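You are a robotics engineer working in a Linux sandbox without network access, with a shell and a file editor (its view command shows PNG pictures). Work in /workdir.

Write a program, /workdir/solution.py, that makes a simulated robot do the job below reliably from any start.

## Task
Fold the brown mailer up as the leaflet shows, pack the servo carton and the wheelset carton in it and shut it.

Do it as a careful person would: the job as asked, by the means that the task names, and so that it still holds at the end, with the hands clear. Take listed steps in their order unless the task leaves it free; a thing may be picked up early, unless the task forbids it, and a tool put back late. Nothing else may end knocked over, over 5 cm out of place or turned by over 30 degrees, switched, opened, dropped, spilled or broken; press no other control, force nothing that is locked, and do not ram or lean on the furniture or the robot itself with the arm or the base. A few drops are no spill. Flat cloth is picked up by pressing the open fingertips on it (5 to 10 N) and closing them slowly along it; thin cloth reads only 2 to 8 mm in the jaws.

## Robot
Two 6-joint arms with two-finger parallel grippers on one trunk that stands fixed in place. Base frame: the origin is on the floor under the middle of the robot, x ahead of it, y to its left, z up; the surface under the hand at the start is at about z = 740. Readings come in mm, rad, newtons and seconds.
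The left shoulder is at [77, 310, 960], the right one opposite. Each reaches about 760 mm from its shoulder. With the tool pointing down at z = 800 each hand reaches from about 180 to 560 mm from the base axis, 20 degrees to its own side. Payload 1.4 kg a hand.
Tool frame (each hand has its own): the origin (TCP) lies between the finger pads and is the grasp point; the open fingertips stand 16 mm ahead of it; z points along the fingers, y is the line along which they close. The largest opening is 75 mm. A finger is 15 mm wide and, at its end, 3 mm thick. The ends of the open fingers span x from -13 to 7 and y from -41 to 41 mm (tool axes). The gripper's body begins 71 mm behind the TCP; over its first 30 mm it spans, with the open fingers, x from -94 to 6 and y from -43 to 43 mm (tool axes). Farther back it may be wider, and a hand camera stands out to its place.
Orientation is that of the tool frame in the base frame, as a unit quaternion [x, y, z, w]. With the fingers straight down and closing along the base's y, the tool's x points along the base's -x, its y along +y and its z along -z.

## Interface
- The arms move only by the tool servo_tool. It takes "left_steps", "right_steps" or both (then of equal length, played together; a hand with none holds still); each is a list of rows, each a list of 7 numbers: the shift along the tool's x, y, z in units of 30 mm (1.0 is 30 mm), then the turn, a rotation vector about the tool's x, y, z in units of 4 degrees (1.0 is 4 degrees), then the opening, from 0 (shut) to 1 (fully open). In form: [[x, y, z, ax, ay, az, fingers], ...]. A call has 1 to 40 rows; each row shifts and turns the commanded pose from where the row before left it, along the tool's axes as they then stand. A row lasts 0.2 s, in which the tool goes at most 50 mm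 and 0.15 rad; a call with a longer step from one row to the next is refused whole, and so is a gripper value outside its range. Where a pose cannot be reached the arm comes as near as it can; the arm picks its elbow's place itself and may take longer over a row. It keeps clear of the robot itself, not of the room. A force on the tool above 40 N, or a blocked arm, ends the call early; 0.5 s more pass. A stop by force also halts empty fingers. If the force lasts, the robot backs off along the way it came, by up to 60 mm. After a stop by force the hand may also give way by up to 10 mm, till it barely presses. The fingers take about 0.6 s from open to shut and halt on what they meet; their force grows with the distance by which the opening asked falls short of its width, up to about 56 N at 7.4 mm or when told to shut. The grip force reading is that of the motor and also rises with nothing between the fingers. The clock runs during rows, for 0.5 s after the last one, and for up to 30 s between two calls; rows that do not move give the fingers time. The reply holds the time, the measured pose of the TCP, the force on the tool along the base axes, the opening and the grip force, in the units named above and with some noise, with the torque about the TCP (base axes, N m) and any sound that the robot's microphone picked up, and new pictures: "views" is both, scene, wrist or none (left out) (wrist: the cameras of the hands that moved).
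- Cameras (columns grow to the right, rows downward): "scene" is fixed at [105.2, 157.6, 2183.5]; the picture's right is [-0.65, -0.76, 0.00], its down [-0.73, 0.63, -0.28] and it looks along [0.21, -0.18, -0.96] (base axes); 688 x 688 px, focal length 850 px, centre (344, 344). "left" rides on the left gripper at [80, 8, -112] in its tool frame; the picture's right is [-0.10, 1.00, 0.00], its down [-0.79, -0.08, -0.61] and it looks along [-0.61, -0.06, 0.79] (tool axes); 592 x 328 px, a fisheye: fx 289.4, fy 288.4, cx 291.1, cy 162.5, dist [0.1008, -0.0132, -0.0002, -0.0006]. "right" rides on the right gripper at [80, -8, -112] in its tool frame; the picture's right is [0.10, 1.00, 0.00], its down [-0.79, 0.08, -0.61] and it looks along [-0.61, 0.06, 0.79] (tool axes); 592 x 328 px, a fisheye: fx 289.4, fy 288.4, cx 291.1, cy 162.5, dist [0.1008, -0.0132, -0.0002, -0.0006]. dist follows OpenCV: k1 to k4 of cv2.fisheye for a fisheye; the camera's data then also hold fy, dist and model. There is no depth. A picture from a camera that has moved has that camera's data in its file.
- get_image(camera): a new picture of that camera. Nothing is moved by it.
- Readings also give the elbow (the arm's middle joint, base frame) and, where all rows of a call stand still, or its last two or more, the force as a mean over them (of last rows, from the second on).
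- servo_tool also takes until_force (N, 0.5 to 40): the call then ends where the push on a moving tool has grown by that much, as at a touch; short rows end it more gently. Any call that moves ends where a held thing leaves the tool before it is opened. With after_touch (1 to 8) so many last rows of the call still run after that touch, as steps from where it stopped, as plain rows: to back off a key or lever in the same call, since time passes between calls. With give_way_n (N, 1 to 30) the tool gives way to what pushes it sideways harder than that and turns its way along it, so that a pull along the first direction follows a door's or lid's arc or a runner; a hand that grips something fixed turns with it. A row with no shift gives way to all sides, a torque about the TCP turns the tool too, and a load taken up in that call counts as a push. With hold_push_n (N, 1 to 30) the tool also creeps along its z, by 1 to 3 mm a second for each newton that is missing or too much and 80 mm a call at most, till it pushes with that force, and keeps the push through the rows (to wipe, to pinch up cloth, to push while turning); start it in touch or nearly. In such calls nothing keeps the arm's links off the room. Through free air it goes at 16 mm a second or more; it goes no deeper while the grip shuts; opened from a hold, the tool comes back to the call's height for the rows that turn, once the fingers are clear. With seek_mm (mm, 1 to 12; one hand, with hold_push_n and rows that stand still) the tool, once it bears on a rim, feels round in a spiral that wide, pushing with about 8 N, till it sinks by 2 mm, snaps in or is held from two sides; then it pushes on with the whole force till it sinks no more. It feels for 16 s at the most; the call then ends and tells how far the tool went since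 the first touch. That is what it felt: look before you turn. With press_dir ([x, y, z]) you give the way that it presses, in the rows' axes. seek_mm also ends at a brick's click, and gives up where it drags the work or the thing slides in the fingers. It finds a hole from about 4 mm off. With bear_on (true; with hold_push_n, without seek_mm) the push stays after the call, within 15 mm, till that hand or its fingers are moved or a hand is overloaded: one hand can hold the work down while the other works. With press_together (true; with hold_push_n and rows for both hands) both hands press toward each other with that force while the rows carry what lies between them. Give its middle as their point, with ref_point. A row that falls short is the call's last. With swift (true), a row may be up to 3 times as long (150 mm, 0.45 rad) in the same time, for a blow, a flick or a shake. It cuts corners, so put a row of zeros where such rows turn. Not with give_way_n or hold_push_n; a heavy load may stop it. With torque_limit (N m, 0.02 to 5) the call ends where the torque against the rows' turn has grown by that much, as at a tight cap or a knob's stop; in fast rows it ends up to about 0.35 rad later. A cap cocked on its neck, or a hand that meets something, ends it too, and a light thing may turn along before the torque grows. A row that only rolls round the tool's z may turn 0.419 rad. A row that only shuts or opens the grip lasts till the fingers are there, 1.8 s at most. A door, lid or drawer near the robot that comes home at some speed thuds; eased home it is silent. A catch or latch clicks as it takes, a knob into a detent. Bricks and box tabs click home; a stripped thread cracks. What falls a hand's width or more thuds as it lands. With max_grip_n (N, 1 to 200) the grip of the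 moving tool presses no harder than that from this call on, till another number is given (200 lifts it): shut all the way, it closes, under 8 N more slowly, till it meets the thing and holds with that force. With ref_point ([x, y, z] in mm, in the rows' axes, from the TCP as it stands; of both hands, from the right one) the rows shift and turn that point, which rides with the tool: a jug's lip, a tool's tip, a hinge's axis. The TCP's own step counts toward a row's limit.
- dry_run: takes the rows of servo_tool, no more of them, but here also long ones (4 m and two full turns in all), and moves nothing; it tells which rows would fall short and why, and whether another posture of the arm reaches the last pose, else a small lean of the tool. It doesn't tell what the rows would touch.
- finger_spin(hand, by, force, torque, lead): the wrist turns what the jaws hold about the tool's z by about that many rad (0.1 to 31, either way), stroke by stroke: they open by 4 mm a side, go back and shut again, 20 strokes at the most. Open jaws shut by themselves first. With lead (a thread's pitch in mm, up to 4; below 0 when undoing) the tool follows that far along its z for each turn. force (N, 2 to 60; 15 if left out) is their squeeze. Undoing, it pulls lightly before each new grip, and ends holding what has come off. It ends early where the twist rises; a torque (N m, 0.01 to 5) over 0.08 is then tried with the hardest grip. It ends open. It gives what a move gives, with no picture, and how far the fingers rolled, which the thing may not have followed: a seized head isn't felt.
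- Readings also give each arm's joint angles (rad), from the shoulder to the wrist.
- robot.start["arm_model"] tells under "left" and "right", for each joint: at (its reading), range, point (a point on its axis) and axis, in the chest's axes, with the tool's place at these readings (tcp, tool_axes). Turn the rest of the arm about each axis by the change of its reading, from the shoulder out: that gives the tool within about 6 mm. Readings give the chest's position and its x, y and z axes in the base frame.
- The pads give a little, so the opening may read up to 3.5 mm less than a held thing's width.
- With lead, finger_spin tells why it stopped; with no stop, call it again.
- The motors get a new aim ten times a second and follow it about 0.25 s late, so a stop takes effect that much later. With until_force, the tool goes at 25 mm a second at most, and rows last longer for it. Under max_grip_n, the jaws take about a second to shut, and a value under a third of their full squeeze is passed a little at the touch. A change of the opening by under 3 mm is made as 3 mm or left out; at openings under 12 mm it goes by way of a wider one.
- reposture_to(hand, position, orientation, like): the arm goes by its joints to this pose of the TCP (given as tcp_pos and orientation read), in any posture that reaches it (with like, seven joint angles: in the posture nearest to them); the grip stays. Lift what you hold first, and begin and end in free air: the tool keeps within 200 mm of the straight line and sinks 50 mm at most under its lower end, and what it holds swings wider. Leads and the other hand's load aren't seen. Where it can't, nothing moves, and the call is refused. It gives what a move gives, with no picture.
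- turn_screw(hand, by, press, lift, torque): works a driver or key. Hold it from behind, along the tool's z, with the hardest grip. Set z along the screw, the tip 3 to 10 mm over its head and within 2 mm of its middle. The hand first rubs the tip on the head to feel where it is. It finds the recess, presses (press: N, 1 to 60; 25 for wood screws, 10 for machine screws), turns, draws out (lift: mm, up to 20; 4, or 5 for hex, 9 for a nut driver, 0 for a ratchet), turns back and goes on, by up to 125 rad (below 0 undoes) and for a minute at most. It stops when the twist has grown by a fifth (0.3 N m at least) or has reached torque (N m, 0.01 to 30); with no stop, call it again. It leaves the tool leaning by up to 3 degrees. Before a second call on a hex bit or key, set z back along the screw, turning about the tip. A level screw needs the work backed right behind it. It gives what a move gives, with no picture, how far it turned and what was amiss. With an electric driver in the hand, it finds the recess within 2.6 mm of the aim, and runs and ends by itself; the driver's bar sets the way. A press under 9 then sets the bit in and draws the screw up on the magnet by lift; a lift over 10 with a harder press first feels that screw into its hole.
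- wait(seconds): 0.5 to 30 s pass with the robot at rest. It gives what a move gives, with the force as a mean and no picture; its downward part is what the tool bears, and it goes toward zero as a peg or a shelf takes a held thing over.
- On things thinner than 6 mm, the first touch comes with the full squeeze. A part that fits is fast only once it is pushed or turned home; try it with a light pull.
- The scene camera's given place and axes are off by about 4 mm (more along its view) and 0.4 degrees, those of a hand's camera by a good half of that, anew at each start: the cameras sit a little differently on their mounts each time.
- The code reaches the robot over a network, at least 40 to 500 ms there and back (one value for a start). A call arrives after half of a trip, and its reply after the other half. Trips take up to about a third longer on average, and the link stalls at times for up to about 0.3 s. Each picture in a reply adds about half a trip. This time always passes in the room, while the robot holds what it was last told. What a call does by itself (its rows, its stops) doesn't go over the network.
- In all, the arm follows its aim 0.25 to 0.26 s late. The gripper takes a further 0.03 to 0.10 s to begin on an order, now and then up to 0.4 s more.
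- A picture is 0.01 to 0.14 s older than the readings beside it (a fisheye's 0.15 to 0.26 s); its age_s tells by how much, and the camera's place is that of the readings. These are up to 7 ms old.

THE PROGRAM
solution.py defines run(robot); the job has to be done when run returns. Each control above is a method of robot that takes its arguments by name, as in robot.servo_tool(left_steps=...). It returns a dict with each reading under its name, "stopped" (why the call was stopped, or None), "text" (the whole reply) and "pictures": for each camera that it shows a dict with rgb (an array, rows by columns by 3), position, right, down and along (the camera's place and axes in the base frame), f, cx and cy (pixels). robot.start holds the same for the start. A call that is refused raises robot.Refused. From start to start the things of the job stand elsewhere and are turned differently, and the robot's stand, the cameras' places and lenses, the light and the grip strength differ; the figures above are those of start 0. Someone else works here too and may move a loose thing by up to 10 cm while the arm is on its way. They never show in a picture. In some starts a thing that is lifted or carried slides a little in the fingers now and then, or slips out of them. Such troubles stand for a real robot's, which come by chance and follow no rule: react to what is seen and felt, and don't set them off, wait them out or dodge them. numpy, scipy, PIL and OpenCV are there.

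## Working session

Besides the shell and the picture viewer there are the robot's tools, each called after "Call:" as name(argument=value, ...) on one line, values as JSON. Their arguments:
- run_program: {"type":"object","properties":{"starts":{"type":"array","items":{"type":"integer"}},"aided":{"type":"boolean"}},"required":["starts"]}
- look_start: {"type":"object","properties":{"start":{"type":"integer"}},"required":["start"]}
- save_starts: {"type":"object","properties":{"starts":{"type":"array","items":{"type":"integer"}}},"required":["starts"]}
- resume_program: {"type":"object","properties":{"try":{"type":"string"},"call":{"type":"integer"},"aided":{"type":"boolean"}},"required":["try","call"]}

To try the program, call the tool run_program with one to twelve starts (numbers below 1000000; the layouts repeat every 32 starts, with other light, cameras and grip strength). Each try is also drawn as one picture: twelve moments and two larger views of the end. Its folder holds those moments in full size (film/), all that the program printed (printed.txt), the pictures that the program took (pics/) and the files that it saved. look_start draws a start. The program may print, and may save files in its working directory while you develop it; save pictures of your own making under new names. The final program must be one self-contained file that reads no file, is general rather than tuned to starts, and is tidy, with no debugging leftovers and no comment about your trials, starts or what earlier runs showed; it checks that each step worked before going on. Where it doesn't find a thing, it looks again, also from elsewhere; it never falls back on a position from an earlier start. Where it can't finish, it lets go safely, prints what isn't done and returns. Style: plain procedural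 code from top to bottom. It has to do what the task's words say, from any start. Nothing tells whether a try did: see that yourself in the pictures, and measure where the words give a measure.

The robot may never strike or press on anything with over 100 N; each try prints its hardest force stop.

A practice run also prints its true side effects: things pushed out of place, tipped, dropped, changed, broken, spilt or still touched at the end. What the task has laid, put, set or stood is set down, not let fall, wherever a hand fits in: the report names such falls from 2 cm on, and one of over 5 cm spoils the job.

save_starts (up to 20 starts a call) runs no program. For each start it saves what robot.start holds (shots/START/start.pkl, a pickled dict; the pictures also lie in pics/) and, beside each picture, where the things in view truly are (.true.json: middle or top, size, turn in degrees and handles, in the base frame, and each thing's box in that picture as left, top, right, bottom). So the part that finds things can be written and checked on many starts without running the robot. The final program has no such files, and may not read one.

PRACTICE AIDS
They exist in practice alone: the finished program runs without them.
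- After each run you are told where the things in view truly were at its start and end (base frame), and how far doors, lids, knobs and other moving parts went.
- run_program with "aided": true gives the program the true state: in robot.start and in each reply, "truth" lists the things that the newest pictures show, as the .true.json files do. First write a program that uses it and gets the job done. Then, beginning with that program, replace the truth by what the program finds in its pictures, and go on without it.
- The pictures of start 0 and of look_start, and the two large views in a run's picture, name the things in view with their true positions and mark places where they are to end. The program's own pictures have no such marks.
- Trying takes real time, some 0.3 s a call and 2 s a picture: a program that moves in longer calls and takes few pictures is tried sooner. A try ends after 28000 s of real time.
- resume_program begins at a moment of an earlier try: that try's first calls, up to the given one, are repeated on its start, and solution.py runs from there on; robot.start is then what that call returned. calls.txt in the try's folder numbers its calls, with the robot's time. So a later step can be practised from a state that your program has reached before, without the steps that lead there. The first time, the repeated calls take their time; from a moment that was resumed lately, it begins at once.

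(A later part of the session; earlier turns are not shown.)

```bash
cd /workdir; cat steps_v1.py | sed -n 60,209p; cat plan.py; cat t.py; cat col.py; cat selfc.py; cat mock.py off.py nt.sh sheet.py
```

```text
    rb = STATE['robot']
    STATE['reply'] = {**STATE['reply'], 'pictures': rb.get_image(camera='scene')['pictures']}
    STATE['pose'] = rb.pose()
    note(tag)
    return STATE['reply']['pictures']['scene']


def survey():
    """Pictures of the flat blank from several postures of each arm give the arms' true geometry."""
    pose = STATE['pose']
    add_view('scene', STATE['reply']['pictures']['scene'], pose, 0)
    for hand, s in SIDE.items():
        for yaw, head, tilt, d in ((-40, 0, 0, 260), (-130, -40, 25, 230), (-20, -130, 35, 220), (60, -40, 30, 230), (-70, 30, 35, 240)):
            R = rz(head * s) @ ry(-tilt) @ rz((yaw - head) * s) @ DOWN
            p = vec(min(pose[0] + 20, 430), pose[1] + 20 * s, TABLE + d - 130) + R @ vec(-30, 0, 0)
            play({hand: swing(hand, p, R)}, rest=2, views='wrist')
            note(add_view(hand, STATE['reply']['pictures'][hand], pose, 0))
        park(hand)
    STATE['pose'] = calibrate([pose])[0]
    say('cal', STATE['pose'], [round(float(v['misfit']), 1) for v in STATE['views']])


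def release(*hands):
    """Ends the hands' pushes where their fingertips have got to, and lifts them."""
    for hand in hands:
        ARM[hand].update(goal=joints(hand), trim=np.zeros(6))
    play({hand: trace(hand, [goal(hand), (goal(hand)[0] + [0, 0, 40], goal(hand)[1])]) for hand in hands})


def drag(target):
    """Slides the flat blank toward a pose under a fingertip of each hand."""
    start, down = STATE['pose'], vec(0, 0, -5)
    angle = np.clip(wrap(target[2] - start[2]), -50, 50)
    axes = {hand: rz(-50 * s) @ ry(-30) @ DOWN for hand, s in SIDE.items()}
    spots = {hand: [vec(*(start + (target - start) * k)[:2], TABLE + 4) + rz(angle * (k - .5)) @ vec(-10, 85 * s, 0)
                    for k in np.linspace(0, 1, 6)] for hand, s in SIDE.items()}
    if min(tip(hand)[2] for hand in SIDE) > TABLE + 100:
        play({hand: swing(hand, spots[hand][0] + [0, 0, 60], axes[hand], 0) for hand in SIDE}, rest=0)
    play({hand: trace(hand, [(spots[hand][0] + [0, 0, 18], axes[hand])]) for hand in SIDE}, rest=0)
    play({hand: trace(hand, [(spots[hand][0], axes[hand])], 40) for hand in SIDE}, rest=0)
    play({hand: trace(hand, [(spots[hand][0], axes[hand], 0, down)]) for hand in SIDE}, rest=0)
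    for hand in SIDE: note('down', hand)
    shift = {hand: tip(hand) - spots[hand][0] for hand in SIDE}
    rows = int(max(np.linalg.norm(spots[hand][1] - spots[hand][0]) for hand in SIDE) / 14) + 1
    paths = {hand: [] for hand in SIDE}
    for hand in SIDE:
        for a, b in zip(spots[hand], spots[hand][1:]):
            pull = 3 * (b - a) / (np.linalg.norm(b - a) + .5)
            paths[hand] += [(solve_joints(hand, a + (b - a) * k / rows, axes[hand], ARM[hand]['goal'])[0], 0, down + pull)
                            for k in range(1, rows + 1)]
    play(paths)
    for _ in range(2):
        short = {hand: (spots[hand][-1] + shift[hand] - tip(hand)) * [1, 1, 0] for hand in SIDE}
        say('short', *short.values())
        if max(np.linalg.norm(v) for v in short.values()) < 4:
            break
        play({hand: trace(hand, [(goal(hand)[0] + np.clip(short[hand], -20, 20), axes[hand], 0, ARM[hand]['push'])], 60)
              for hand in SIDE})
    release(*SIDE)


def hold(hand, ahead, out, angles, grip, newtons):
    """Pins the card to the table with the fingertips; spread, they also keep it from turning."""
    move(hand, way(hand, (ahead, out, 22), angles, grip), rest=0)
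    move(hand, way(hand, (ahead, out, 4), angles, grip), speed=40, rest=0)
    move(hand, way(hand, (ahead, out, 4), angles, grip, push=(0, 0, -newtons)), speed=80)
    note('hold', hand)


def on_front_wall(hand, angle, out, grip=0.0, radius=44):
    """The hand astride the front wall, which stands at an angle."""
    c, s = np.cos(np.radians(angle)), np.sin(np.radians(angle))
    return way(hand, (-54 - radius * c, out, 1.5 + radius * s), (angle - 90, 30, 90), grip)


def raise_front_wall(hand):
    """Lifts the front wall by the friction of one pad on its edge, stands it up and takes it by its faces."""
    other, out, length, grip = OTHER[hand], 25, 65.2, .4
    angles, pin = (-14, 22, 90), (10, 30, 90)
    play({other: swing(other, *way(other, (42, 20, 70), pin)[:3]),
          hand: swing(hand, *way(hand, (-128, out, 70), angles, grip, -1)[:3])}, rest=0)
    hold(other, 42, 20, pin, 0, 11)
    look('held')
    move(hand, way(hand, (-125, out, 16), angles, grip, -1))
    move(hand, way(hand, (-125, out, -3), angles, grip, -1), speed=30)
    note('land', hand, -1)
    low = where(hand, -1)[2]
    move(hand, way(hand, (-117, out, low), angles, grip, -1, (2, 0, -2)), way(hand, (-117, out, low), angles, grip, -1, (4.5, 0, -2)), speed=40)
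    note('edge', hand, -1)
    points = []
    for degrees in (0, 2, *range(4, 70, 4)):
        a = np.radians(degrees)
        radial, across = vec(-np.cos(a), 0, np.sin(a)), vec(np.sin(a), 0, np.cos(a))
        points.append(way(hand, vec(-54, out, low) + (length - 2) * radial, (min(-14, -degrees / 2.8), 22 + degrees / 9, 90), grip, -1,
                          across * 1.8 * a - 4.5 * radial))
    move(hand, *points[:7], speed=25, views='wrist')
    note('peeling', hand, -1)
    move(hand, *points[7:], speed=25, views='wrist')
    note('peeled', hand, -1)
    move(hand, on_front_wall(hand, 68, out, grip), speed=30, views='wrist')
    note('astride', hand, -1)
    move(hand, on_front_wall(hand, 68, out), speed=30, rest=5, views='wrist', max_grip_n=30)
    note('pinched %.1f' % STATE['reply'][hand + '_width'], hand)
    release(other)
    move(other, way(other, (60, 130, 70), (10, 30, 60)))
    move(hand, on_front_wall(hand, 80, out), on_front_wall(hand, 92, out), speed=40)
    STATE['pinch'] = out


def pinch_way(hand, roll=0, grip=0):
    """The hand on the top of the front wall, with the mailer rolled about its edge on that hand's side."""
    out, up = (rx(-roll) @ vec(0, STATE['pinch'] - 88, 45.5))[1:] + [88, 0]
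    return way(hand, (-53, out, up), (2, 30 + roll, 90), grip)


def carry(hand, target):
    STATE['pose'] = np.array(target, float)
    move(hand, pinch_way(hand), speed=70)
    settle(hand)


def behind_back_wall(hand, angle, radius, angles, push=0):
    c, s = np.cos(np.radians(angle)), np.sin(np.radians(angle))
    return way(hand, (54 + radius * c + 8 * s, 70, 1.5 + radius * s - 8 * c), angles, 0, 0, push * vec(-s, 0, c))


def raise_back_wall(hand):
    other = OTHER[hand]
    play({hand: swing(hand, *way(hand, (178, 165, 50), (58, 0, -8))[:3]), other: trace(other, [pinch_way(other, 8)], 40)}, views='both')
    note('rolled', hand)
    move(hand, way(hand, (178, 155, 9), (58, 0, -8)), way(hand, (178, 112, 9), (58, 0, -8)), speed=60, views='both')
    note('under', hand)
    move(other, pinch_way(other), speed=40)
    move(hand, way(hand, (140, 95, 15), (66, 0, 0)), way(hand, (105, 74, 23), (72, 0, 8)), speed=50, views='both')
    note('lifted', hand)
    move(hand, behind_back_wall(hand, 55, 55, (76, 0, 14), 1), behind_back_wall(hand, 85, 52, (65, 0, 10), 2), speed=40, views='both')
    note('upright', hand)
    move(hand, behind_back_wall(hand, 55, 55, (74, 0, 14)), speed=40, views='both')
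    note('back', hand)
    move(other, pinch_way(other, grip=.6), way(other, (-60, 45, 95), (0, 30, 90), .6), way(other, (0, 178, 90), (0, 35, 90), 1))
    look('free')
    hold(other, 0, 178, (0, 35, 90), 1, 14)
    look('held')
    move(hand, behind_back_wall(hand, 70, 54, (72, 0, 14), 1), behind_back_wall(hand, 90, 52, (62, 0, 10), 2),
         behind_back_wall(hand, 115, 52, (52, -3, 3), 3), behind_back_wall(hand, 142, 52, (42, 0, 0), 5), speed=40, views='both')
    note('over', hand)
    STATE['robot'].wait(seconds=8)
    move(hand, behind_back_wall(hand, 115, 52, (52, -3, 3)), behind_back_wall(hand, 90, 52, (62, 0, 10)),
         way(hand, (90, 80, 48), (65, 0, 10)), speed=60, views='both')
    note('done', hand)
"""Offline search for attitudes with good clearances."""
from col import *
from steps import way,on_arc
NAMES=list(PANELS); AB=[ab(n) for n in NAMES]
MAPS=[]
for n in NAMES:
    m=np.ones((700,700),'u1'); cv2.fillPoly(m,[np.int32(np.round(PANELS[n][3][:,::-1]+350))],0); MAPS.append(cv2.distanceTransform(m,cv2.DIST_L2,5))
MAPS=np.array(MAPS)
_c={}
def shape(hand,g):
    k=hand,round(g,2)
    if k not in _c:
        P=np.vstack(list(cloud(hand,g).values())); _,i=np.unique(np.round(P/np.where(P[:,2:]>-30,3,11)),axis=0,return_index=True); _c[k]=P[i]-TIP
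    return _c[k]
def cost(ws,folds,touch={},want=8,near=22,boxes=()):
    """touch: for each hand, the panels (or T) that its fingertips may touch; name! lets the whole finger touch."""
    o,A=frame(STATE['pose']); placed=fold_up(folds); Rs=np.array([placed[n][0] for n in NAMES]); ts=np.array([placed[n][1] for n in NAMES]); c=0; Q={}
    for h,w in ws.items():
        q,m=solve_joints(h,*w[:2],rounds=25); c+=min(m,60)*3; lim=ARM[h]['limits']
        c+=np.maximum(0,np.radians(9)-np.minimum(q-lim[:,0],lim[:,1]-q)).sum()*100+max(0,.6-q[2])*60+max(0,.3-np.sin(q[4]))*60
        if len(w)>3:
            p,R,axes,points=nominal_pose(h,q,True); q2=q+np.cross(axes,p+R@TIP-points)@w[3]/1000/STIFFNESS
        else: q2=q
        Q[h]=q2; L=shape(h,w[2]); B=selfc.balls(h,q,w[2]); k=selfc.FR>0
        P=(np.vstack([L@w[1].T+w[0],B[k]])-o)@A; rad=np.r_[np.zeros(len(L)),selfc.RAD[k]+6]; back=np.r_[-L[:,2],np.full(k.sum(),200)]
        X=np.einsum('pnj,pjk->pnk',P[None]-ts[:,None],Rs); ij=np.clip(X[...,:2]+350.5,0,699).astype(int)
        D=np.hypot(MAPS[np.arange(len(NAMES))[:,None],ij[...,0],ij[...,1]],np.maximum(np.abs(X[...,2]-1.5)-1.5,0))-rad
        D=np.vstack([D,P[:,2]-rad]); W=np.full(D.shape,float(want))
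        for t in touch.get(h,'').split():
            i=(AB+['T']).index(t.strip('!')); W[i]=np.where(back<(80 if '!' in t else near),-99,np.minimum(want,(back-near)*.25+1))
        v=np.maximum(W-D,0); c+=(v.max(1)+.25*np.sqrt(v.sum(1))).sum()*2
        x=(B[:,0]-selfc.RAD)[(np.abs(B[:,1])<180)&(B[:,2]<1020)]
        if len(x): c+=max(0,175-x.min())
    if len(ws)==2: c+=max(0,25-selfc.gap(Q['left'],ws['left'][2],Q['right'],ws['right'][2])[0])*1.5
    return c
def search(scenes,x0,sig,keep=.02,gens=30,pop=24,seed=0,show=True,**kw):
    """scenes(x) yields (pose, ways, folds, touch)."""
    rng=np.random.default_rng(seed); x0=np.array(x0,float); sig=np.array(sig,float)
    def f(x):
        c=keep*10*(((x-x0)/(sig+1e-9))**2).sum()
        for pose,ws,folds,touch in scenes(x): STATE['pose']=vec(*pose); c+=cost(ws,folds,touch,**kw)
        return c
    m=x0.copy(); s=sig.copy(); best=(f(m),m)
    for g in range(gens):
        X=m+s*rng.standard_normal((pop,len(m))); C=np.array([f(x) for x in X]); i=np.argsort(C)[:pop//4]
        if C[i[0]]<best[0]: best=C[i[0]],X[i[0]]
        s=.7*s+.3*np.sqrt(((X[i]-m)**2).mean(0))*1.05; m=X[i].mean(0)
    x=best[1].round(); print('best',round(best[0],1),x.astype(int).tolist())
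    if show:
        for pose,ws,folds,touch in scenes(x): STATE['pose']=vec(*pose); check(ws,folds,6,'%.0f'%cost(ws,folds,touch,**kw))
    return x
from plan import *
import sys
start()
def scenes(x):
    pose=(max(x[0],375),x[1],x[2]); v=min(x[6],60)
    g=.9; c=188-34*abs(np.cos(np.radians(x[5])))*1.0
    H=way('left',(0,min(x[3],150+34*abs(np.cos(np.radians(x[5])))),0),(0,x[4],x[5]),g,0,(0,0,-14))
    for th,r,A in ((10,210,(55,x[7],x[8])),(60,190,(60,x[7],x[8])),(100,140,x[9:12]),(120,130,(x[9:12]+x[12:15])/2),(143,120,x[12:15])):
        w=on_arc('right',((54,-v,1.5),(1,0,0),(0,0,1)),th,r,A,2)
        yield pose,{'left':H,'right':w},F(FW=84,BW=th,lid=3),{'left':'T LOW LIW LWT','right':'lid TF! T'}
search(scenes,[390,50,-60,150,30,70,20,0,60,55,10,80,35,20,80],[15,30,12,10,8,20,15,15,20,10,15,20,10,15,20],seed=int(sys.argv[1]))
"""Offline clearance between the grippers, the table and the card."""
from core import *
import steps, selfc
def cloud(hand,grip):
    parts={}
    for f,nm in ((1,'outer'),(-1,'inner')):
        P=[]
        for z in np.r_[16:-71:-3.]:
            back=np.interp(z,[-71,-55,-35,16],[-90,-90,-50,-4]); th=np.interp(z,[-71,-60,-27,-7,16],[25,25,13,6.5,2])
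            for x in np.linspace(back,8,max(3,int((8-back)/6))):
                for y in (0,th): P.append((x,f*SIDE[hand]*(37.5*grip+y),z))
        P=np.array(P); parts[nm+'-tip']=P[P[:,2]>0]; parts[nm]=P[P[:,2]<=0]
    box=lambda a,b:np.stack(np.meshgrid(*[np.linspace(l,h,int((h-l)/8)+2) for l,h in zip(a,b)]),-1).reshape(-1,3)
    parts['body']=np.vstack([box((-96,-46,-118),(6,46,-71)),box((-80,-32,-150),(-8,32,-118))])
    parts['cam']=np.vstack([box((64,-15,-142),(106,30,-96)),box((0,-5,-146),(70,15,-130))])*[1,SIDE[hand],1]
    return parts
def world(hand,w):
    o,A=frame(STATE['pose']); p,R,g=w[:3]
    return {k:((P-TIP)@R.T+p-o)@A for k,P in cloud(hand,g).items()}
def dist(P,name,placed,rad=0):
    R,t=placed[name]; Q=(P-t)@R; poly=PANELS[name][3]
    a=poly[None]; b=np.roll(poly,-1,0)[None]; q=Q[:,None,:2]
    s=np.clip(((q-a)*(b-a)).sum(-1)/((b-a)**2).sum(-1),0,1); d=np.linalg.norm(q-a-s[...,None]*(b-a),axis=-1).min(1)
    cross=((a[...,1]>q[...,1])!=(b[...,1]>q[...,1]))&(q[...,0]<a[...,0]+(q[...,1]-a[...,1])*(b-a)[...,0]/((b-a)[...,1]+1e-9))
    d[cross.sum(1)%2==1]=0
    return np.hypot(d,np.maximum(np.abs(Q[:,2]-1.5)-1.5,0)).__sub__(rad).min()
def ab(n): return ''.join(w[0] for w in n.split()).upper() if ' ' in n else n
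def check(ws,folds,lim=8,tag=''):
    placed=fold_up(folds); out=[]; Q={}; W={h:world(h,w) for h,w in ws.items()}
    for h,parts in W.items():
        q,m=solve_joints(h,*ws[h][:2]); o=[]
        if m>.5: o.append(f'MISS{m:.0f}')
        for k,P in parts.items():
            near=[f'{ab(n)}{d:.0f}' for n in PANELS if (d:=dist(P,n,placed))<lim]
            if P[:,2].min()<lim: near.append(f'T{P[:,2].min():.0f}')
            if near: o.append(k+':'+','.join(near))
        B=selfc.balls(h,q,ws[h][2]); Q[h]=q; oo,A=frame(STATE['pose']); k=selfc.FR>0
        near=[f'{ab(n)}{d:.0f}' for n in PANELS if (d:=dist((B[k]-oo)@A,n,placed,selfc.RAD[k]))<lim+10]
        if near: o.append('arm:'+','.join(near))
        x=(B[:,0]-selfc.RAD)[(np.abs(B[:,1])<170)&(B[:,2]<1000)]
        if len(x) and x.min()<170: o.append(f'BODY{x.min():.0f}')
        out.append(h[0]+str(np.degrees(q).round().astype(int).tolist())+' '+' '.join(o))
    if len(W)==2:
        out.append('gap%.0f %s'%selfc.gap(Q['left'],ws['left'][2],Q['right'],ws['right'][2]))
    print(tag,' | '.join(out))
def draw(scenes,name='v/a.png',size=400):
    rows=[]
    for ws,folds in scenes:
        placed=fold_up(folds); ims=[]
        for V in (np.array([[0,-1,0],[-1,0,0],[0,0,1.]]),np.array([[0,-1,0],[0,0,-1],[-1,0,0.]]),np.array([[1,0,0],[0,0,-1],[0,-1,0.]])):
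            im=np.full((size*3//4,size,3),255,'u1'); s=size/520; c=np.array([size/2,size*(.45 if V[1,0] else .7)])
            f=lambda P:np.int32((P@V.T)[:,:2]*s+c)
            for h,w in ws.items():
                for k,P in world(h,w).items(): cv2.polylines(im,[cv2.convexHull(f(P))],1,(200,0,0) if h=='left' else (0,0,200),1)
            for n,(R,t) in placed.items():
                cv2.polylines(im,[f(np.c_[PANELS[n][3],np.full(len(PANELS[n][3]),1.5)]@R.T+t)],1,(0,120,0),1)
            ims.append(im)
        rows.append(np.hstack(ims))
    cv2.imwrite(name,np.vstack(rows))
def start(X=380):
    import mock
    set_up(mock.Mock()); STATE['pose']=vec(X,0,0)
def F(**k):
    names={ab(n):n for n in PANELS}; out={}
    for a,v in k.items():
        for b in ([a] if a in names else ['L'+a,'R'+a]): out[names[b]]=v
    return out
def inside(Q,poly):
    a=poly[None]; b=np.roll(poly,-1,0)[None]; q=Q[:,None,:2]
    return (((a[...,1]>q[...,1])!=(b[...,1]>q[...,1]))&(q[...,0]<a[...,0]+(q[...,1]-a[...,1])*(b-a)[...,0]/((b-a)[...,1]+1e-9))).sum(1)%2==1
def pen(hand,w,folds,names):
    """How far the hand reaches through each panel from its outer face."""
    P=np.vstack(list(world(hand,w).values())); placed=fold_up(folds); out={}
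    for n in PANELS:
        if ab(n) in names:
            R,t=placed[n]; Q=(P-t)@R; m=inside(Q,PANELS[n][3])&(Q[:,2]<70)
            out[ab(n)]=round(float(Q[m,2].max())) if m.any() else None
    out['T']=round(float(P[:,2].min()))
    q,m=solve_joints(hand,*w[:2]); out['q']=np.degrees(q).round().astype(int).tolist()+([f'MISS{m:.0f}'] if m>.5 else [])
    return out
"""Capsule model of the robot's own arm-to-arm check (offline design aid)."""
import numpy as np, core, os
from core import *
def frames(hand,q):
    p,R,a,P=nominal_pose(hand,q,True); s=SIDE[hand]; M=np.diag([1,s,1.])
    def fr(x,z): y=np.cross(z,x); return np.c_[x,y,z]@M
    f=P[3]-P[2]; f-=a[3]*(f@a[3]); f/=np.linalg.norm(f)
    c5=P[4]+a[4]*((P[5]-P[4])@a[4])
    return np.array([np.c_[R@M,p],np.c_[fr(-a[4],-a[5]),c5],np.c_[fr(-a[4],np.cross(a[3],-a[4])*-1),P[3]],np.c_[fr(np.cross(a[3],f),f),P[3]]])
Z=np.load('/workdir/spheres.npy'); FR=Z[:,0].astype(int); RAD=Z[:,5]
def balls(hand,q,g):
    F=frames(hand,q)[FR]; loc=Z[:,2:5].copy(); loc[:,1]+=Z[:,1]*37.5*g
    return np.einsum('cij,cj->ci',F[...,:3],loc)+F[...,3]
def gap(ql,gl,qr,gr):
    G=np.linalg.norm(balls('left',ql,gl)[:,None]-balls('right',qr,gr),axis=-1)-RAD[:,None]-RAD
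    i,j=np.unravel_index(G.argmin(),G.shape); nm=lambda k:'tip' if Z[k,1] else ['tool','l5','l4','fore'][FR[k]]
    return G.min(),nm(i)+'/'+nm(j)
import pickle,numpy as np,core,dev
from core import *
class Mock:
    """Kinematic stand-in: the joints are where the goals are."""
    class Refused(Exception): pass
    def __init__(s,start=10,pose=(385,0,0)):
        s.start=pickle.load(open(f'/workdir/shots/{start}/start.pkl','rb')); s.n=0; s.p=np.array(pose,float); s.t=0; s.truth={}
    def reply(s):
        r=dict(s.start); s.n+=1; r['stopped']=None; r['t']=s.t
        for h in SIDE:
            q=np.zeros(7); q[JOINTS]=ARM[h]['goal']; r[h+'_joint angles']=q; r[h+'_width']=75*ARM[h]['grip']
        return r
    def servo_tool(s,**k): s.t+=.2*max(len(v) for n,v in k.items() if 'steps' in n)+.8; return s.reply()
    def wait(s,**k): s.t+=k['seconds']; return s.reply()
    def get_image(s,**k): return {'pictures':s.reply()['pictures']}
    def angles(s): return ''
    def pose(s): return STATE.get('pose',s.p)
import os,sys,mock,core,dev,selfc,numpy as np
os.makedirs('/tmp/off',exist_ok=True); os.chdir('/tmp/off')
seq={}; orig=core.rows_for
def rows_for(hand,path):
    out=[]; seq[hand]=[]
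    for e in path: out+=orig(hand,[e]); seq[hand].append((core.ARM[hand]['aim'],e[1]))
    return out
core.rows_for=rows_for
servo=mock.Mock.servo_tool
def servo_tool(s,**k):
    if seq:
        n=max(map(len,seq.values())); get=lambda h,i:seq[h][i] if h in seq else (core.ARM[h]['aim'],core.ARM[h]['grip'])
        g=min((*selfc.gap(*get('left',i),*get('right',i)),i) for i in range(n))
        if g[0]<15: dev.say(s.n+1,'GAP',g[0],g[1],f'row {g[2]}/{n}')
        for h in seq:
            B=np.array([selfc.balls(h,*a) for a in seq[h]]); x=(B[...,0]-selfc.RAD)[(np.abs(B[...,1])<170)&(B[...,2]<1000)]
            if len(x) and x.min()<165: dev.say(s.n+1,'BODY',h,x.min())
        seq.clear()
    return servo(s,**k)
mock.Mock.servo_tool=servo_tool
import steps,solution
a=sys.argv[1].split(',') if len(sys.argv)>1 else [385]
m=mock.Mock(10,[float(x) for x in a]+[0]*(3-len(a)))
steps.survey=solution.survey=lambda:None
solution.run(m)
print(''.join(l for l in open('notes.txt') if any(w in l for w in ('MISS','GAP','BODY')) or len(sys.argv)>2)); print('t',m.t)
#!/bin/bash
# nt.sh run-prefix from-call
for d in runs/$1*; do echo "== $d"; awk -v f=${2:-0} '{n=($1=="!!"||$1==">>")?($1=="!!"?$3:$2):$1; if(n+0>0) last=n+0; if(last>=f) print}' $d/notes.txt | sed 's/  */ /g; s/\[ /[/g; s/ \]/]/g' | cut -c1-200; done
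import sys,dev,cv2,numpy as np,core
# usage: sheet.py run first last [cams] [cols]
run=sys.argv[1];a=int(sys.argv[2]);b=int(sys.argv[3]);cams=sys.argv[4] if len(sys.argv)>4 else 'slr';cols=int(sys.argv[5]) if len(sys.argv)>5 else 4
pick=[int(x) for x in sys.argv[6].split(',')] if len(sys.argv)>6 else None
L=dev.load(run);T=[]
W=1600//cols;H=W*3//4 if 's' in cams else W*328//592
for n,(name,kw,r) in enumerate(L):
    if not a<=n<=b or (pick and n not in pick): continue
    for k,p in dev.unpack(r).get('pictures',{}).items():
        if k[0] not in cams: continue
        im=p['rgb'][...,::-1].copy()
        if k=='scene':
            c=core.project(p,core.camera_of(p),np.array([400,0,780.]));c2=core.project(p,core.camera_of(p),np.array([500,0,780.]))
            s=W/np.linalg.norm(c2-c)/5.6; ang=np.degrees(np.arctan2(*(c2-c)[::-1]))+90
            M=cv2.getRotationMatrix2D(tuple(c),ang,s);M[:,2]+=np.array([W/2,H*.58])-c
            im=cv2.warpAffine(im,M,(W,H),flags=cv2.INTER_CUBIC)
        else:
            im=cv2.resize(im,(W,W*328//592),interpolation=cv2.INTER_AREA if W<592 else cv2.INTER_CUBIC); im=np.vstack([im,np.zeros((H-len(im),W,3),'u1')])
        im=np.uint8(255*(im/255.)**.8)
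        cv2.putText(im,f'{n}{k[0]}',(3,18),0,.6,(0,0,255),2);T.append(im)
T+=[T[0]*0]*(-len(T)%cols)
cv2.imwrite('v/a.png',np.vstack([np.hstack(T[i:i+cols]) for i in range(0,len(T),cols)]))
```

View /workdir/start0/pics/000_scene.png

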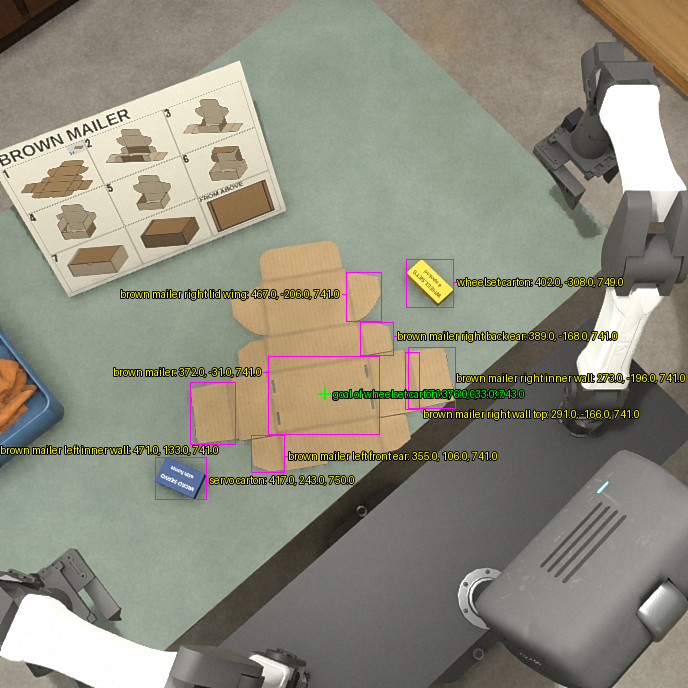

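```bash
cd /workdir; cat sight.py; ./nt.sh 024 36 | head -120; ls runs | tail -20
```

```text
from core import *

# ---------------------------------------------------------------- finding things

CARTONS = {'servo carton': vec(72, 44, 20), 'wheelset carton': vec(80, 38, 19)}


def table_colour(picture, layers):
    X, Y = np.mgrid[340:700:8, -460:460:8]
    uv = project(picture, scene_camera(picture), np.dstack([X, Y, X * 0 + TABLE]).reshape(-1, 3))
    samples = np.stack([map_coordinates(layer, uv.T[::-1], order=0, cval=np.nan) for layer in layers], 1)
    samples = samples[np.isfinite(samples).all(1)]
    greenest = samples[samples[:, 0] < np.percentile(samples[:, 0], 65)]
    return np.median(greenest, 0)


def top_view(picture, height, step):
    """The scene's colours, less the table's, on a level grid; rows run along x from 100, columns along y from -700."""
    layers = colours(picture)
    X, Y = np.mgrid[100:860:step, -700:700:step]
    uv = project(picture, scene_camera(picture), np.dstack([X, Y, X * 0 + TABLE + height])).astype('f4')
    tones = np.dstack(layers) - table_colour(picture, layers).astype('f4')
    return cv2.remap(tones, uv[..., 0], uv[..., 1], cv2.INTER_LINEAR, borderValue=(9, 9, 9)).transpose(2, 0, 1)


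def is_card(red, blue):
    return (np.abs(red - .25) < .13) & (np.abs(blue + .23) < .16)


def is_table(red, blue, light):
    return (np.abs(red) < .07) & (np.abs(blue) < .1) & (np.abs(light + .3) < .55)


def find_blank(picture):
    """Rough pose of the flat blank and the share of it that shows."""
    red, blue, light = top_view(picture, 3, 5)
    card = is_card(red, blue).astype('f4')
    evidence = cv2.copyMakeBorder(card - is_table(red, blue, light), 40, 40, 40, 40, cv2.BORDER_CONSTANT, value=0)
    best = (0, None)
    for angle in range(-180, 180, 4):
        shape = np.zeros((127, 127), 'f4')
        cv2.fillPoly(shape, [np.int32(np.round((OUTLINE @ rz(angle)[:2, :2].T)[:, ::-1] / 5 + 63))], 1)
        pattern = 2 * shape - cv2.dilate(shape, np.ones((7, 7)))
        _, score, _, (column, row) = cv2.minMaxLoc(cv2.matchTemplate(evidence, pattern / np.abs(pattern).sum(), cv2.TM_CCORR))
        if score > best[0]:
            best = score, vec(100 + 5 * (row + 23), -700 + 5 * (column + 23), angle)
    return best[::-1]


def find_table_edge(picture):
    """The x of the table's near edge."""
    red, blue, light = top_view(picture, 0, 2)[:, :150, 150:550]
    table = is_table(red, blue, light)
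    return 100 + 2 * (np.argmax((table[6:] & table[4:-2] & ~table[1:-5] & ~table[:-6]).sum(1)) + 3.0)


def find_carton(picture, name):
    """Pose of a carton that lies flat, or None."""
    size = CARTONS[name]
    red, blue, light = top_view(picture, size[2] * .6, 1.5)
    mask = (blue > .2) & (blue < 2) & (red < -.03) if name == 'servo carton' else (blue < -.5) & (red < .36)
    mask = cv2.morphologyEx(mask.astype('u1'), cv2.MORPH_CLOSE, np.ones((7, 7)))
    mask = cv2.morphologyEx(mask, cv2.MORPH_OPEN, np.ones((3, 3)))
    best = (16, None)
    for contour in cv2.findContours(mask, cv2.RETR_EXTERNAL, cv2.CHAIN_APPROX_NONE)[0]:
        corners = cv2.boxPoints(cv2.minAreaRect(contour))[:, ::-1] * 1.5 + [100, -700]
        long, short = sorted(np.diff(corners[:3], axis=0), key=np.linalg.norm, reverse=True)
        misfit = (abs(np.linalg.norm(long) - size[0] - 2) + abs(np.linalg.norm(short) - size[1] - 2)
                  + 30 * abs(1 - cv2.contourArea(contour) * 2.25 / (np.linalg.norm(long) * np.linalg.norm(short) + 1)))
        if misfit < best[0]:
            best = misfit, vec(*corners.mean(0), wrap(np.degrees(np.arctan2(long[1], long[0])), 180))
    return best[1]
== runs/024_start10
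38 101 dragged [417. -53. 72.] 
43 111 hold l [37.3 -23.8 -3.9] F [1.1 5.2 16.4] f [0.1 0. -14.6]
44 111 held [416. -53. 72.] 
47 117 edge r [-116.5 23.8 -2.7] F [-9.5 -4.2 6.3] f [6.6 0.6 -1.5] [417. -53. 72.] 
48 118 peel 12 polar 9 61 r [-114.1 25.2 5.8] F [-6.4 -1.7 -5.2] f [6.3 -0. 4.4] [418. -51. 72.] FW=6.9
49 120 peel 24 polar 65 39 r [-70.7 38.4 32.] F [-1.6 -0.7 -2.8] f [0.3 -0.5 1.4] [419. -49. 72.] 
50 121 peel 36 polar 76 45 r [-64.8 35.1 40.4] F [-0.4 -0.6 -2.7] f [-0. -0.2 1.] [419. -49. 72.] 
51 122 peel 48 polar 84 51 r [-59. 32.8 47.1] F [-0.7 -0.6 -2.2] f [-0.1 -0.1 0.3] [419. -49. 72.] 
52 124 off r [-135.4 24.1 68.1] F [3.5 5. -1.] f [-0.3 0.1 1.7] [419. -49. 72.] 
53 124 held [419. -49. 72.] 
56 130 edge r [-116.2 23. -2.3] F [-7.6 -2.6 3.9] f [6.7 0.5 -1.8] [419. -49. 72.] 
57 131 peel 12 polar 10 62 r [-114.7 24.2 8.6] F [-7.1 -1.3 -4.7] f [6.5 0. 4.3] [419. -49. 72.] FW=8.5
58 133 peel 24 polar 73 39 r [-65.5 37.2 34.3] F [-1.4 -1. -2.7] f [0.4 0.1 1.9] [419. -48. 72.] 
59 134 peel 36 polar 82 44 r [-59.8 39.1 40.7] F [-1.6 -0.4 -2.6] f [0.2 -0.5 0.7] [419. -48. 72.] 
60 135 peel 48 polar 91 51 r [-53.3 36.6 48.8] F [-2.7 -2.9 -0.4] f [-0.1 -0.4 -0.2] [419. -48. 72.] 
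61 137 off r [-133.4 22.7 69.9] F [4. 4.1 -1.4] f [-0.2 0.7 1.4] [419. -48. 72.] 
62 137 held [419. -48. 72.] 
65 143 edge r [-116.8 21.7 -2.9] F [-10.8 -4.2 9.6] f [8.8 0.8 -5.6] [419. -48. 72.] 
66 145 peel 12 polar 9 62 r [-114.9 22.7 6.6] F [-10.1 -1.4 -4.6] f [8.3 0.2 2.7] [419. -48. 72.] FW=7.3
67 146 peel 24 polar 16 62 r [-113.6 22.6 13.6] F [-10.2 -0.1 -5.] f [8.1 -0.4 2.] [420. -48. 72.] BW=0.3 FW=13.0
68 148 peel 36 polar 22 63 r [-112.5 22.7 20.] F [-10.7 -0.6 -4.6] f [8.3 -0.6 1.4] [420. -47. 72.] BW=1.7 FW=14.8
69 149 peel 48 polar 81 54 r [-62.1 31.2 49.6] F [-0.3 0.1 -2.1] f [0.2 0.3 2.1] [420. -47. 72.] LOW=0.3
70 151 off r [-134.1 24.3 69.4] F [1.7 4.4 -2.] f [-0.5 0.2 1.1] [420. -47. 72.] LOW=0.3
== runs/024_start15
39 99 dragged [421. 53. -68.] 
42 102 down l [-88.7 12. 3.1] F [-0.8 1.6 11.1] f [0.9 0.3 -5.9]
42 102 down r [81.5 36.3 4.6] F [-0.1 1.1 9.7] f [-0.5 -0.9 -6.5]
short [3.7 2. -0.] [-8.2 0. -0.]
short [3. 0.8 0.] [-0.4 -1.6 -0.]
46 106 dragged [419. 53. -70.] 
51 116 hold r [37.3 -24.2 -1.1] F [-0.5 0.1 15.6] f [0.3 0.2 -13.8]
52 116 held [419. 53. -70.] 
55 121 edge l [-117.8 24. -2.2] F [-10. -5.4 6.6] f [6.8 0.4 -2.] [419. 53. -70.] 
56 122 peel 12 polar 12 59 l [-112. 27. 8.7] F [-5.5 -0.5 -4.5] f [5.7 -0.3 4.9] [422. 49. -71.] FW=6.2
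57 123 peel 24 polar 64 38 l [-70.5 38.7 31.3] F [0.3 -1. -3.] f [-0.4 -0.7 3.3] [422. 49. -71.] 
58 124 peel 36 polar 76 45 l [-64.8 36. 40.9] F [-0.5 -0.5 -3.4] f [-0.4 -0.4 2.] [422. 49. -71.] 
59 125 peel 48 polar 84 51 l [-59. 33.8 47.6] F [-1.7 -0.6 -3.] f [-0.3 -0.3 0.2] [422. 49. -71.] 
60 127 off l [-137.2 24.9 68.7] F [2.9 3.4 -1.9] f [0.2 -0.2 -0.3] [422. 49. -71.] 
61 127 held [422. 49. -71.] 
64 132 edge l [-118.3 24.8 -1.4] F [-8.7 -2.9 5.4] f [7. 0.1 -3.] [422. 49. -71.] 
65 133 peel 12 polar 9 63 l [-116.5 25.7 8.] F [-7.9 -1.1 -4.3] f [7. -0.1 2.9] [422. 49. -71.] FW=7.9
66 134 peel 24 polar 17 64 l [-115. 25.8 16.7] F [-8.9 -0.7 -4.7] f [7.4 -0.4 2.1] [422. 49. -71.] BW=1.4 FW=11.9
!! stopped 67 stopped in row 2 (right hand): the force on the tool passed its limit at 40
67 135 peel 36 polar 41 50 l [-92. 35. 31.] F [0.7 0.1 2.4] f [0. 0. 0.] [422. 49. -71.] LOW=0.3
68 136 peel 48 polar 58 41 l [-76. 28.2 32.8] F [-5.5 -4.9 -0.1] f [2. -0.2 5.3] [422. 49. -71.] LOW=0.3
69 138 off l [-154.3 18.1 59.2] F [4.1 4.8 -0.1] f [2.6 0.3 4.2] [422. 49. -71.] LOW=0.3
70 138 held [422. 49. -71.] LOW=0.3
73 144 edge l [-149.3 12.5 -2.9] F [-15.3 -4.2 18.9] f [15.8 -0.1 -15.9] [422. 49. -71.] LOW=0.3
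74 145 peel 12 polar 24 38 l [-88.5 24.9 11.8] F [-0.9 -0.2 -2.8] f [2.7 0.6 3.9] [422. 49. -71.] LOW=0.3
75 146 peel 24 polar 42 39 l [-82.6 28.8 22.3] F [-2.4 0.8 -2.8] f [2.5 -0.1 1.9] [422. 49. -71.] LOW=0.3
76 147 peel 36 polar 51 41 l [-79.9 23.7 27.9] F [-0.8 -1.2 -3.2] f [2.2 0.3 1.4] [422. 49. -71.] LOW=0.3
77 148 peel 48 polar 54 43 l [-78.9 20.9 30.7] F [0.1 -1.3 -2.8] f [2. 0.1 1.4] [422. 49. -71.] LOW=0.3
78 150 off l [-152.1 19.5 59.7] F [2.9 4.8 -0.7] f [3.3 0.3 -0.3] [422. 49. -71.] LOW=0.3
== runs/024_start2
38 95 dragged [417. 51. -71.] 
43 105 hold r [40. -20.1 -2.8] F [0.1 2.8 17.3] f [-0.2 0.3 -14.7]
44 105 held [417. 51. -71.] 
47 110 edge l [-117.9 23.9 -2.9] F [-10.2 -5.1 6.3] f [7.1 0.4 -3.5] [417. 51. -71.] 
48 112 peel 12 polar 22 47 l [-97.7 31.5 14.3] F [-1.1 -0.5 -4.8] f [4.9 0.1 -0.2] [419. 49. -72.] 
49 113 peel 24 polar 66 40 l [-70.3 39.7 32.2] F [-1.8 -0.4 -2.4] f [0.5 -0.6 0.4] [419. 49. -72.] 
50 114 peel 36 polar 78 46 l [-63.8 37.8 41.5] F [-0.6 0.2 -3.] f [-0. -0.5 0.2] [419. 49. -72.] 
51 115 peel 48 polar 84 51 l [-59. 35.1 47.] F [-1.7 -0.7 -4.] f [-0.2 -0.5 -0.6] [419. 49. -72.] 
52 117 off l [-137. 23.7 67.2] F [3.8 3.7 -0.7] f [-0.3 -0.3 0.5] [419. 49. -72.] 
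53 117 held [419. 49. -72.] 
56 122 edge l [-117.6 25.7 -2.3] F [-9.5 -3.6 5.8] f [7. 0. -3.7] [419. 49. -72.] 
57 124 peel 12 polar 9 64 l [-116.8 25.9 7.2] F [-7.4 -1.7 -4.6] f [7.1 -0.2 2.1] [419. 49. -72.] FW=7.9
58 125 peel 24 polar 18 63 l [-114. 26.5 16.9] F [-4.7 0.2 -4.1] f [7.3 -0.4 1.7] [419. 49. -72.] BW=0.7 FW=8.1 LOW=0.4 lid=-0.3 ROW=0.3
59 126 peel 36 polar 80 42 l [-61.5 39.4 38.2] F [-1. -0.3 -2.4] f [-0. -0.7 1.2] [419. 49. -72.] LOW=0.3 ROW=0.3
60 127 peel 48 polar 89 49 l [-55.1 37.9 46.] F [-1.5 -1.5 -1.5] f [-0.2 -0.8 0.] [419. 49. -72.] LOW=0.3 ROW=0.3
61 129 off l [-137.1 25.6 68.2] F [4. 4.5 -1.7] f [0.1 -0.2 0.4] [419. 49. -72.] LOW=0.3 ROW=0.3
62 129 held [419. 49. -72.] LOW=0.3 ROW=0.3
65 134 edge l [-117.7 20.9 -3.3] F [-9.4 -2.6 9.] f [8.5 0.8 -4.8] [420. 48. -72.] 
66 136 peel 12 polar 9 63 l [-116.1 22.9 6.2] F [-9. -1.9 -4.] f [8.5 0.2 2.3] [420. 48. -72.] FW=7.3
67 137 peel 24 polar 18 63 l [-114.5 22.6 15.4] F [-8.9 -1.1 -4.2] f [8.9 -0.3 0.1] [420. 48. -72.] BW=1.8 FW=10.7
68 138 peel 36 polar 77 48 l [-64.6 34.8 42.7] F [-1.1 -1.1 -4.] f [0.1 -0.6 -0.2] [420. 48. -72.] LOW=0.3 ROW=0.3
69 139 peel 48 polar 83 51 l [-60.5 33.1 47.] F [-1.5 0.5 -3.2] f [-0.3 -0.5 -0.4] [420. 48. -72.] LOW=0.3 ROW=0.3
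70 141 off l [-136.2 25.1 69.6] F [2.1 3.6 -1.9] f [0.4 -0.3 -1.] [420. 48. -72.] LOW=0.3 ROW=0.3
013_start15
013_start6
014_start10
014_start15
015_start10
015_start15
016_start15
017_start15
018_start15
018_start2
019_start15
020_start15
021_start15
022_start15
022_start2
023_start15
023_start2
024_start10
024_start15
024_start2
```

```bash
cd /workdir; for r in 018 019 020 021 022; do ./nt.sh $r 44 | cut -c1-170 | tail -22; done
```

```text
47 124 lifted r [93.8 75. 23.3] F [-2. -0.6 0.4] [472. -29. -7.] FW=0.4 ROW=0.3 MISS 11.8
48 126 upright r [56.7 68. 50.2] F [10. 0.8 -2.7] [472. -29. -7.] FW=0.4 ROW=0.3 MISS 24.2
49 128 back r [63.8 74.8 30.] F [4.6 0.5 -1.6] [472. -29. -7.] FW=0.4 ROW=0.3 MISS 24.2
51 132 free [472. -29. -7.] ROW=0.3
54 136 hold l [-3.7 180.8 0.4] F [2.6 0.8 16.4]
55 136 held [472. -29. -7.] ROW=0.3
56 140 over r [-13.6 77.2 16.5] F [7. -1.5 -2.2] [472. -29. -7.] FW=0.4 ROW=0.3 MISS 17.1
58 151 done r [88.6 82.9 55.4] F [-4.9 0. 1.8] [472. -29. -7.] ROW=0.3 MISS 6.5
== runs/018_start2
44 110 astride l [-85.5 29.6 32.9] F [0.1 -0.2 3.6] [399. -26. -4.] 
45 112 pinched 0.0 l [-71.8 28.5 38.7] F [-0.2 -0.2 3.5] [399. -26. -4.] 
51 121 carried [399. -26. -4.] 
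52 124 rolled r [177.6 167.2 48.9] F [-10.6 -2.6 1.5] [399. -26. -4.] 
53 127 under r [173.5 109.4 3.5] F [8.8 2.2 -3.3] [399. -26. -4.] 
55 131 lifted r [104.2 73.7 24.] F [-9.5 -2.3 3.] [399. -26. -4.] 
56 134 upright r [56.4 68. 51.8] F [6.8 0.7 -2.9] [399. -26. -4.] MISS 0.9
57 136 back r [91.3 70.6 39.8] F [-10.5 -0.4 2.6] [399. -26. -4.] 
59 140 free [399. -26. -4.] 
62 144 hold l [-4. 182.1 0.7] F [-2.4 -0.3 16.6]
63 144 held [399. -26. -4.] 
64 148 over r [-10. 80.5 22.2] F [5.3 0.5 -3.] [399. -26. -4.] 
66 159 done r [90.4 79.9 47.6] F [-9.8 -1.8 2.5] [399. -26. -4.] 
== runs/019_start15
== runs/020_start15
== runs/021_start15
44 109 peel 56 l [-90.2 64.3 28.4] F [-5.6 0.7 -4.6] f [3.1 0.1 2.3] [417. -22. -6.] FW=37.4
45 110 peel 68 l [-85.3 64.2 33.5] F [-9.1 4.5 0.1] f [4. 0. 0.9] [417. -22. -6.] FW=43.5
46 112 peel 92 l [-81.3 69. 26.] F [-9.3 3.6 1.4] f [3.8 0.7 1.3] [418. -22. -7.] FW=45.0
47 115 back l [-131.7 51.5 23.9] F [2.8 -3.2 -1.6] f [0.7 -0.4 -1.7] [418. -22. -7.] FW=21.7
77 150 up l [-57.7 11.8 21.5] F [-0.1 0.2 -1.9] f [-1.3 0.1 8.1] [440. -19. -7.] 
78 152 held l [-54.5 11.5 25.2] F [-1.3 -0.4 -2.2] f [-1.2 -0.1 6.4] [440. -19. -7.] 
80 154 --- 0 0 10 8 100 [440. -19. -7.] 
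83 160 edge l [-97.1 24.8 -1.3] F [-8.6 2.6 8.3] f [7.2 -0.6 -6.2] [456. -24. -7.] 
 >> 84 ['left hand out of reach, approached as far as the arm can: row 1 (row 1: the arm would meet the other arm; short by 25.0 mm and 0.035 rad)']
84 160 up l [-93. 23.5 -2.5] F [-11.7 4.8 9.9] f [4.7 0.2 7.] [460. -25. -6.] 
85 163 held l [-93. 23.5 -3.1] F [-11.6 3.7 9.6] f [4.7 0.2 7.] [460. -25. -6.] 
87 164 --- -20 0 10 8 100 [460. -25. -6.] 
!! stopped 90 stopped in row 4 (left hand): the force on the tool passed its limit at 40 
90 170 edge l [-115.3 30.3 -0.1] F [-1. -1.1 5.4] f [0. 0. 0.] [460. -25. -6.] 
91 171 up l [-72.4 25.2 18.7] F [0.8 -0.9 -1.9] f [0.4 -0.8 4.4] [476. -26. -7.] FW=0.4
92 173 held l [-66.7 19.6 23.1] F [-0.5 -1. -2.2] f [-0.6 -0. 4.4] [476. -26. -7.] FW=0.4
94 175 --- -10 20 6 3 100 [476. -26. -7.] FW=0.4
97 180 edge l [-128.8 31.3 -0.6] F [-13.2 3.1 13.9] f [8.4 -1.2 -7.3] [476. -26. -7.] FW=0.4
 >> 98 ['left hand out of reach, approached as far as the arm can: row 1 (row 1: the arm would meet the other arm; short by 15.0 mm and 0.035 rad)']
98 181 up l [-127.8 30.6 -0.1] F [-12.1 3.5 12.1] f [6.1 0.8 5.1] [476. -26. -7.] FW=0.4
99 183 held l [-95.7 24.3 0.2] F [-6.7 3.2 1.5] f [-1.4 3.1 13.1] [496. -31. -5.] 
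101 184 --- -10 0 6 3 20 [496. -31. -5.] 
104 189 edge l [-131.1 29.2 -3.5] F [-12.2 1. 24.5] f [8.7 0.5 -10.8] [496. -31. -5.] 
 >> 105 ['left hand out of reach, approached as far as the arm can: row 5 (row 5: the arm would meet the other arm; short by 4.0 mm and 0.0 rad)']
105 191 up l [-130. 28.6 -2.2] F [-8.2 -3. 11.3] f [7.6 0.7 -2.8] [496. -31. -5.] 
106 194 held l [-129.6 29.2 -2.2] F [-7.5 -2.5 10.4] f [7.4 0.6 -2.3] [496. -31. -5.] 
```

```bash
cd /workdir; ./nt.sh 024 0 | grep -E "==|dragged|start|cal|short|edge [0-9]" | cut -c1-120
```

```text
== runs/024_start10
2 4 start [396. -86. 26.] 
cal [394.7 -86.4 26.1] [0.4, 5.4, 4.0, 0.9, 3.8, 3.0, 3.5, 3.8, 4.0, 3.5]
edge 268.0
short [-0.9 -3.4 0.] [-9.8 -4. -0.]
short [0.5 -2.2 0.] [-5.1 -2.4 -0.]
24 84 dragged [409. -58. 56.] 
short [-5. -0.6 -0.] [7.3 -2.5 -0.]
short [1.4 0.3 -0.] [-1.1 -2.2 0.]
31 92 dragged [415. -52. 67.] 
short [-4.3 0.4 -0.] [5. -2.5 -0.]
short [1.2 1.8 -0.] [-0.2 -1.3 -0.]
38 101 dragged [417. -53. 72.] 
== runs/024_start15
2 4 start [466. -48. -12.] 
cal [464.8 -48.5 -12.2] [0.7, 5.0, 1.7, 2.6, 1.8, 3.0, 6.9, 1.8, 3.6, 1.8, 2.2]
edge 318.0
short [-3.2 -4.2 -0.] [-2.4 -0.5 -0.]
short [-3. -5. -0.] [-1.9 -1.4 -0.]
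24 81 dragged [425. 27. -45.] 
short [0.2 1.7 0.] [-5.2 -3.3 -0.]
short [-0.3 1.7 -0.] [-0.7 -4.8 -0.]
32 91 dragged [425. 48. -62.] 
short [3.9 0.6 0.] [-5.5 -1.5 -0.]
short [2.1 0.1 0.] [-0.3 -3. -0.]
39 99 dragged [421. 53. -68.] 
short [3.7 2. -0.] [-8.2 0. -0.]
short [3. 0.8 0.] [-0.4 -1.6 -0.]
46 106 dragged [419. 53. -70.] 
== runs/024_start2
2 4 start [355. 48. -36.] 
cal [360. 50.3 -35.7] [0.6, 3.2, 6.3, 6.9, 3.9, 4.8, 6.3, 5.0, 3.0, 5.6]
edge 224.0
short [34.9 9.3 0.] [-6.1 1.1 -0.]
short [-19. 1.5 0.] [1.6 -8.3 -0.]
24 79 dragged [407. 48. -59.] 
short [4.7 4.3 -0.] [-3.3 -1.5 -0.]
short [-2.6 2.2 -0.] [0.6 -3.2 -0.]
31 87 dragged [415. 50. -68.] 
short [7. 3.7 0.] [-5.2 0.2 -0.]
short [0.4 1.7 -0.] [1.8 -2.3 -0.]
38 95 dragged [417. 51. -71.] 
```

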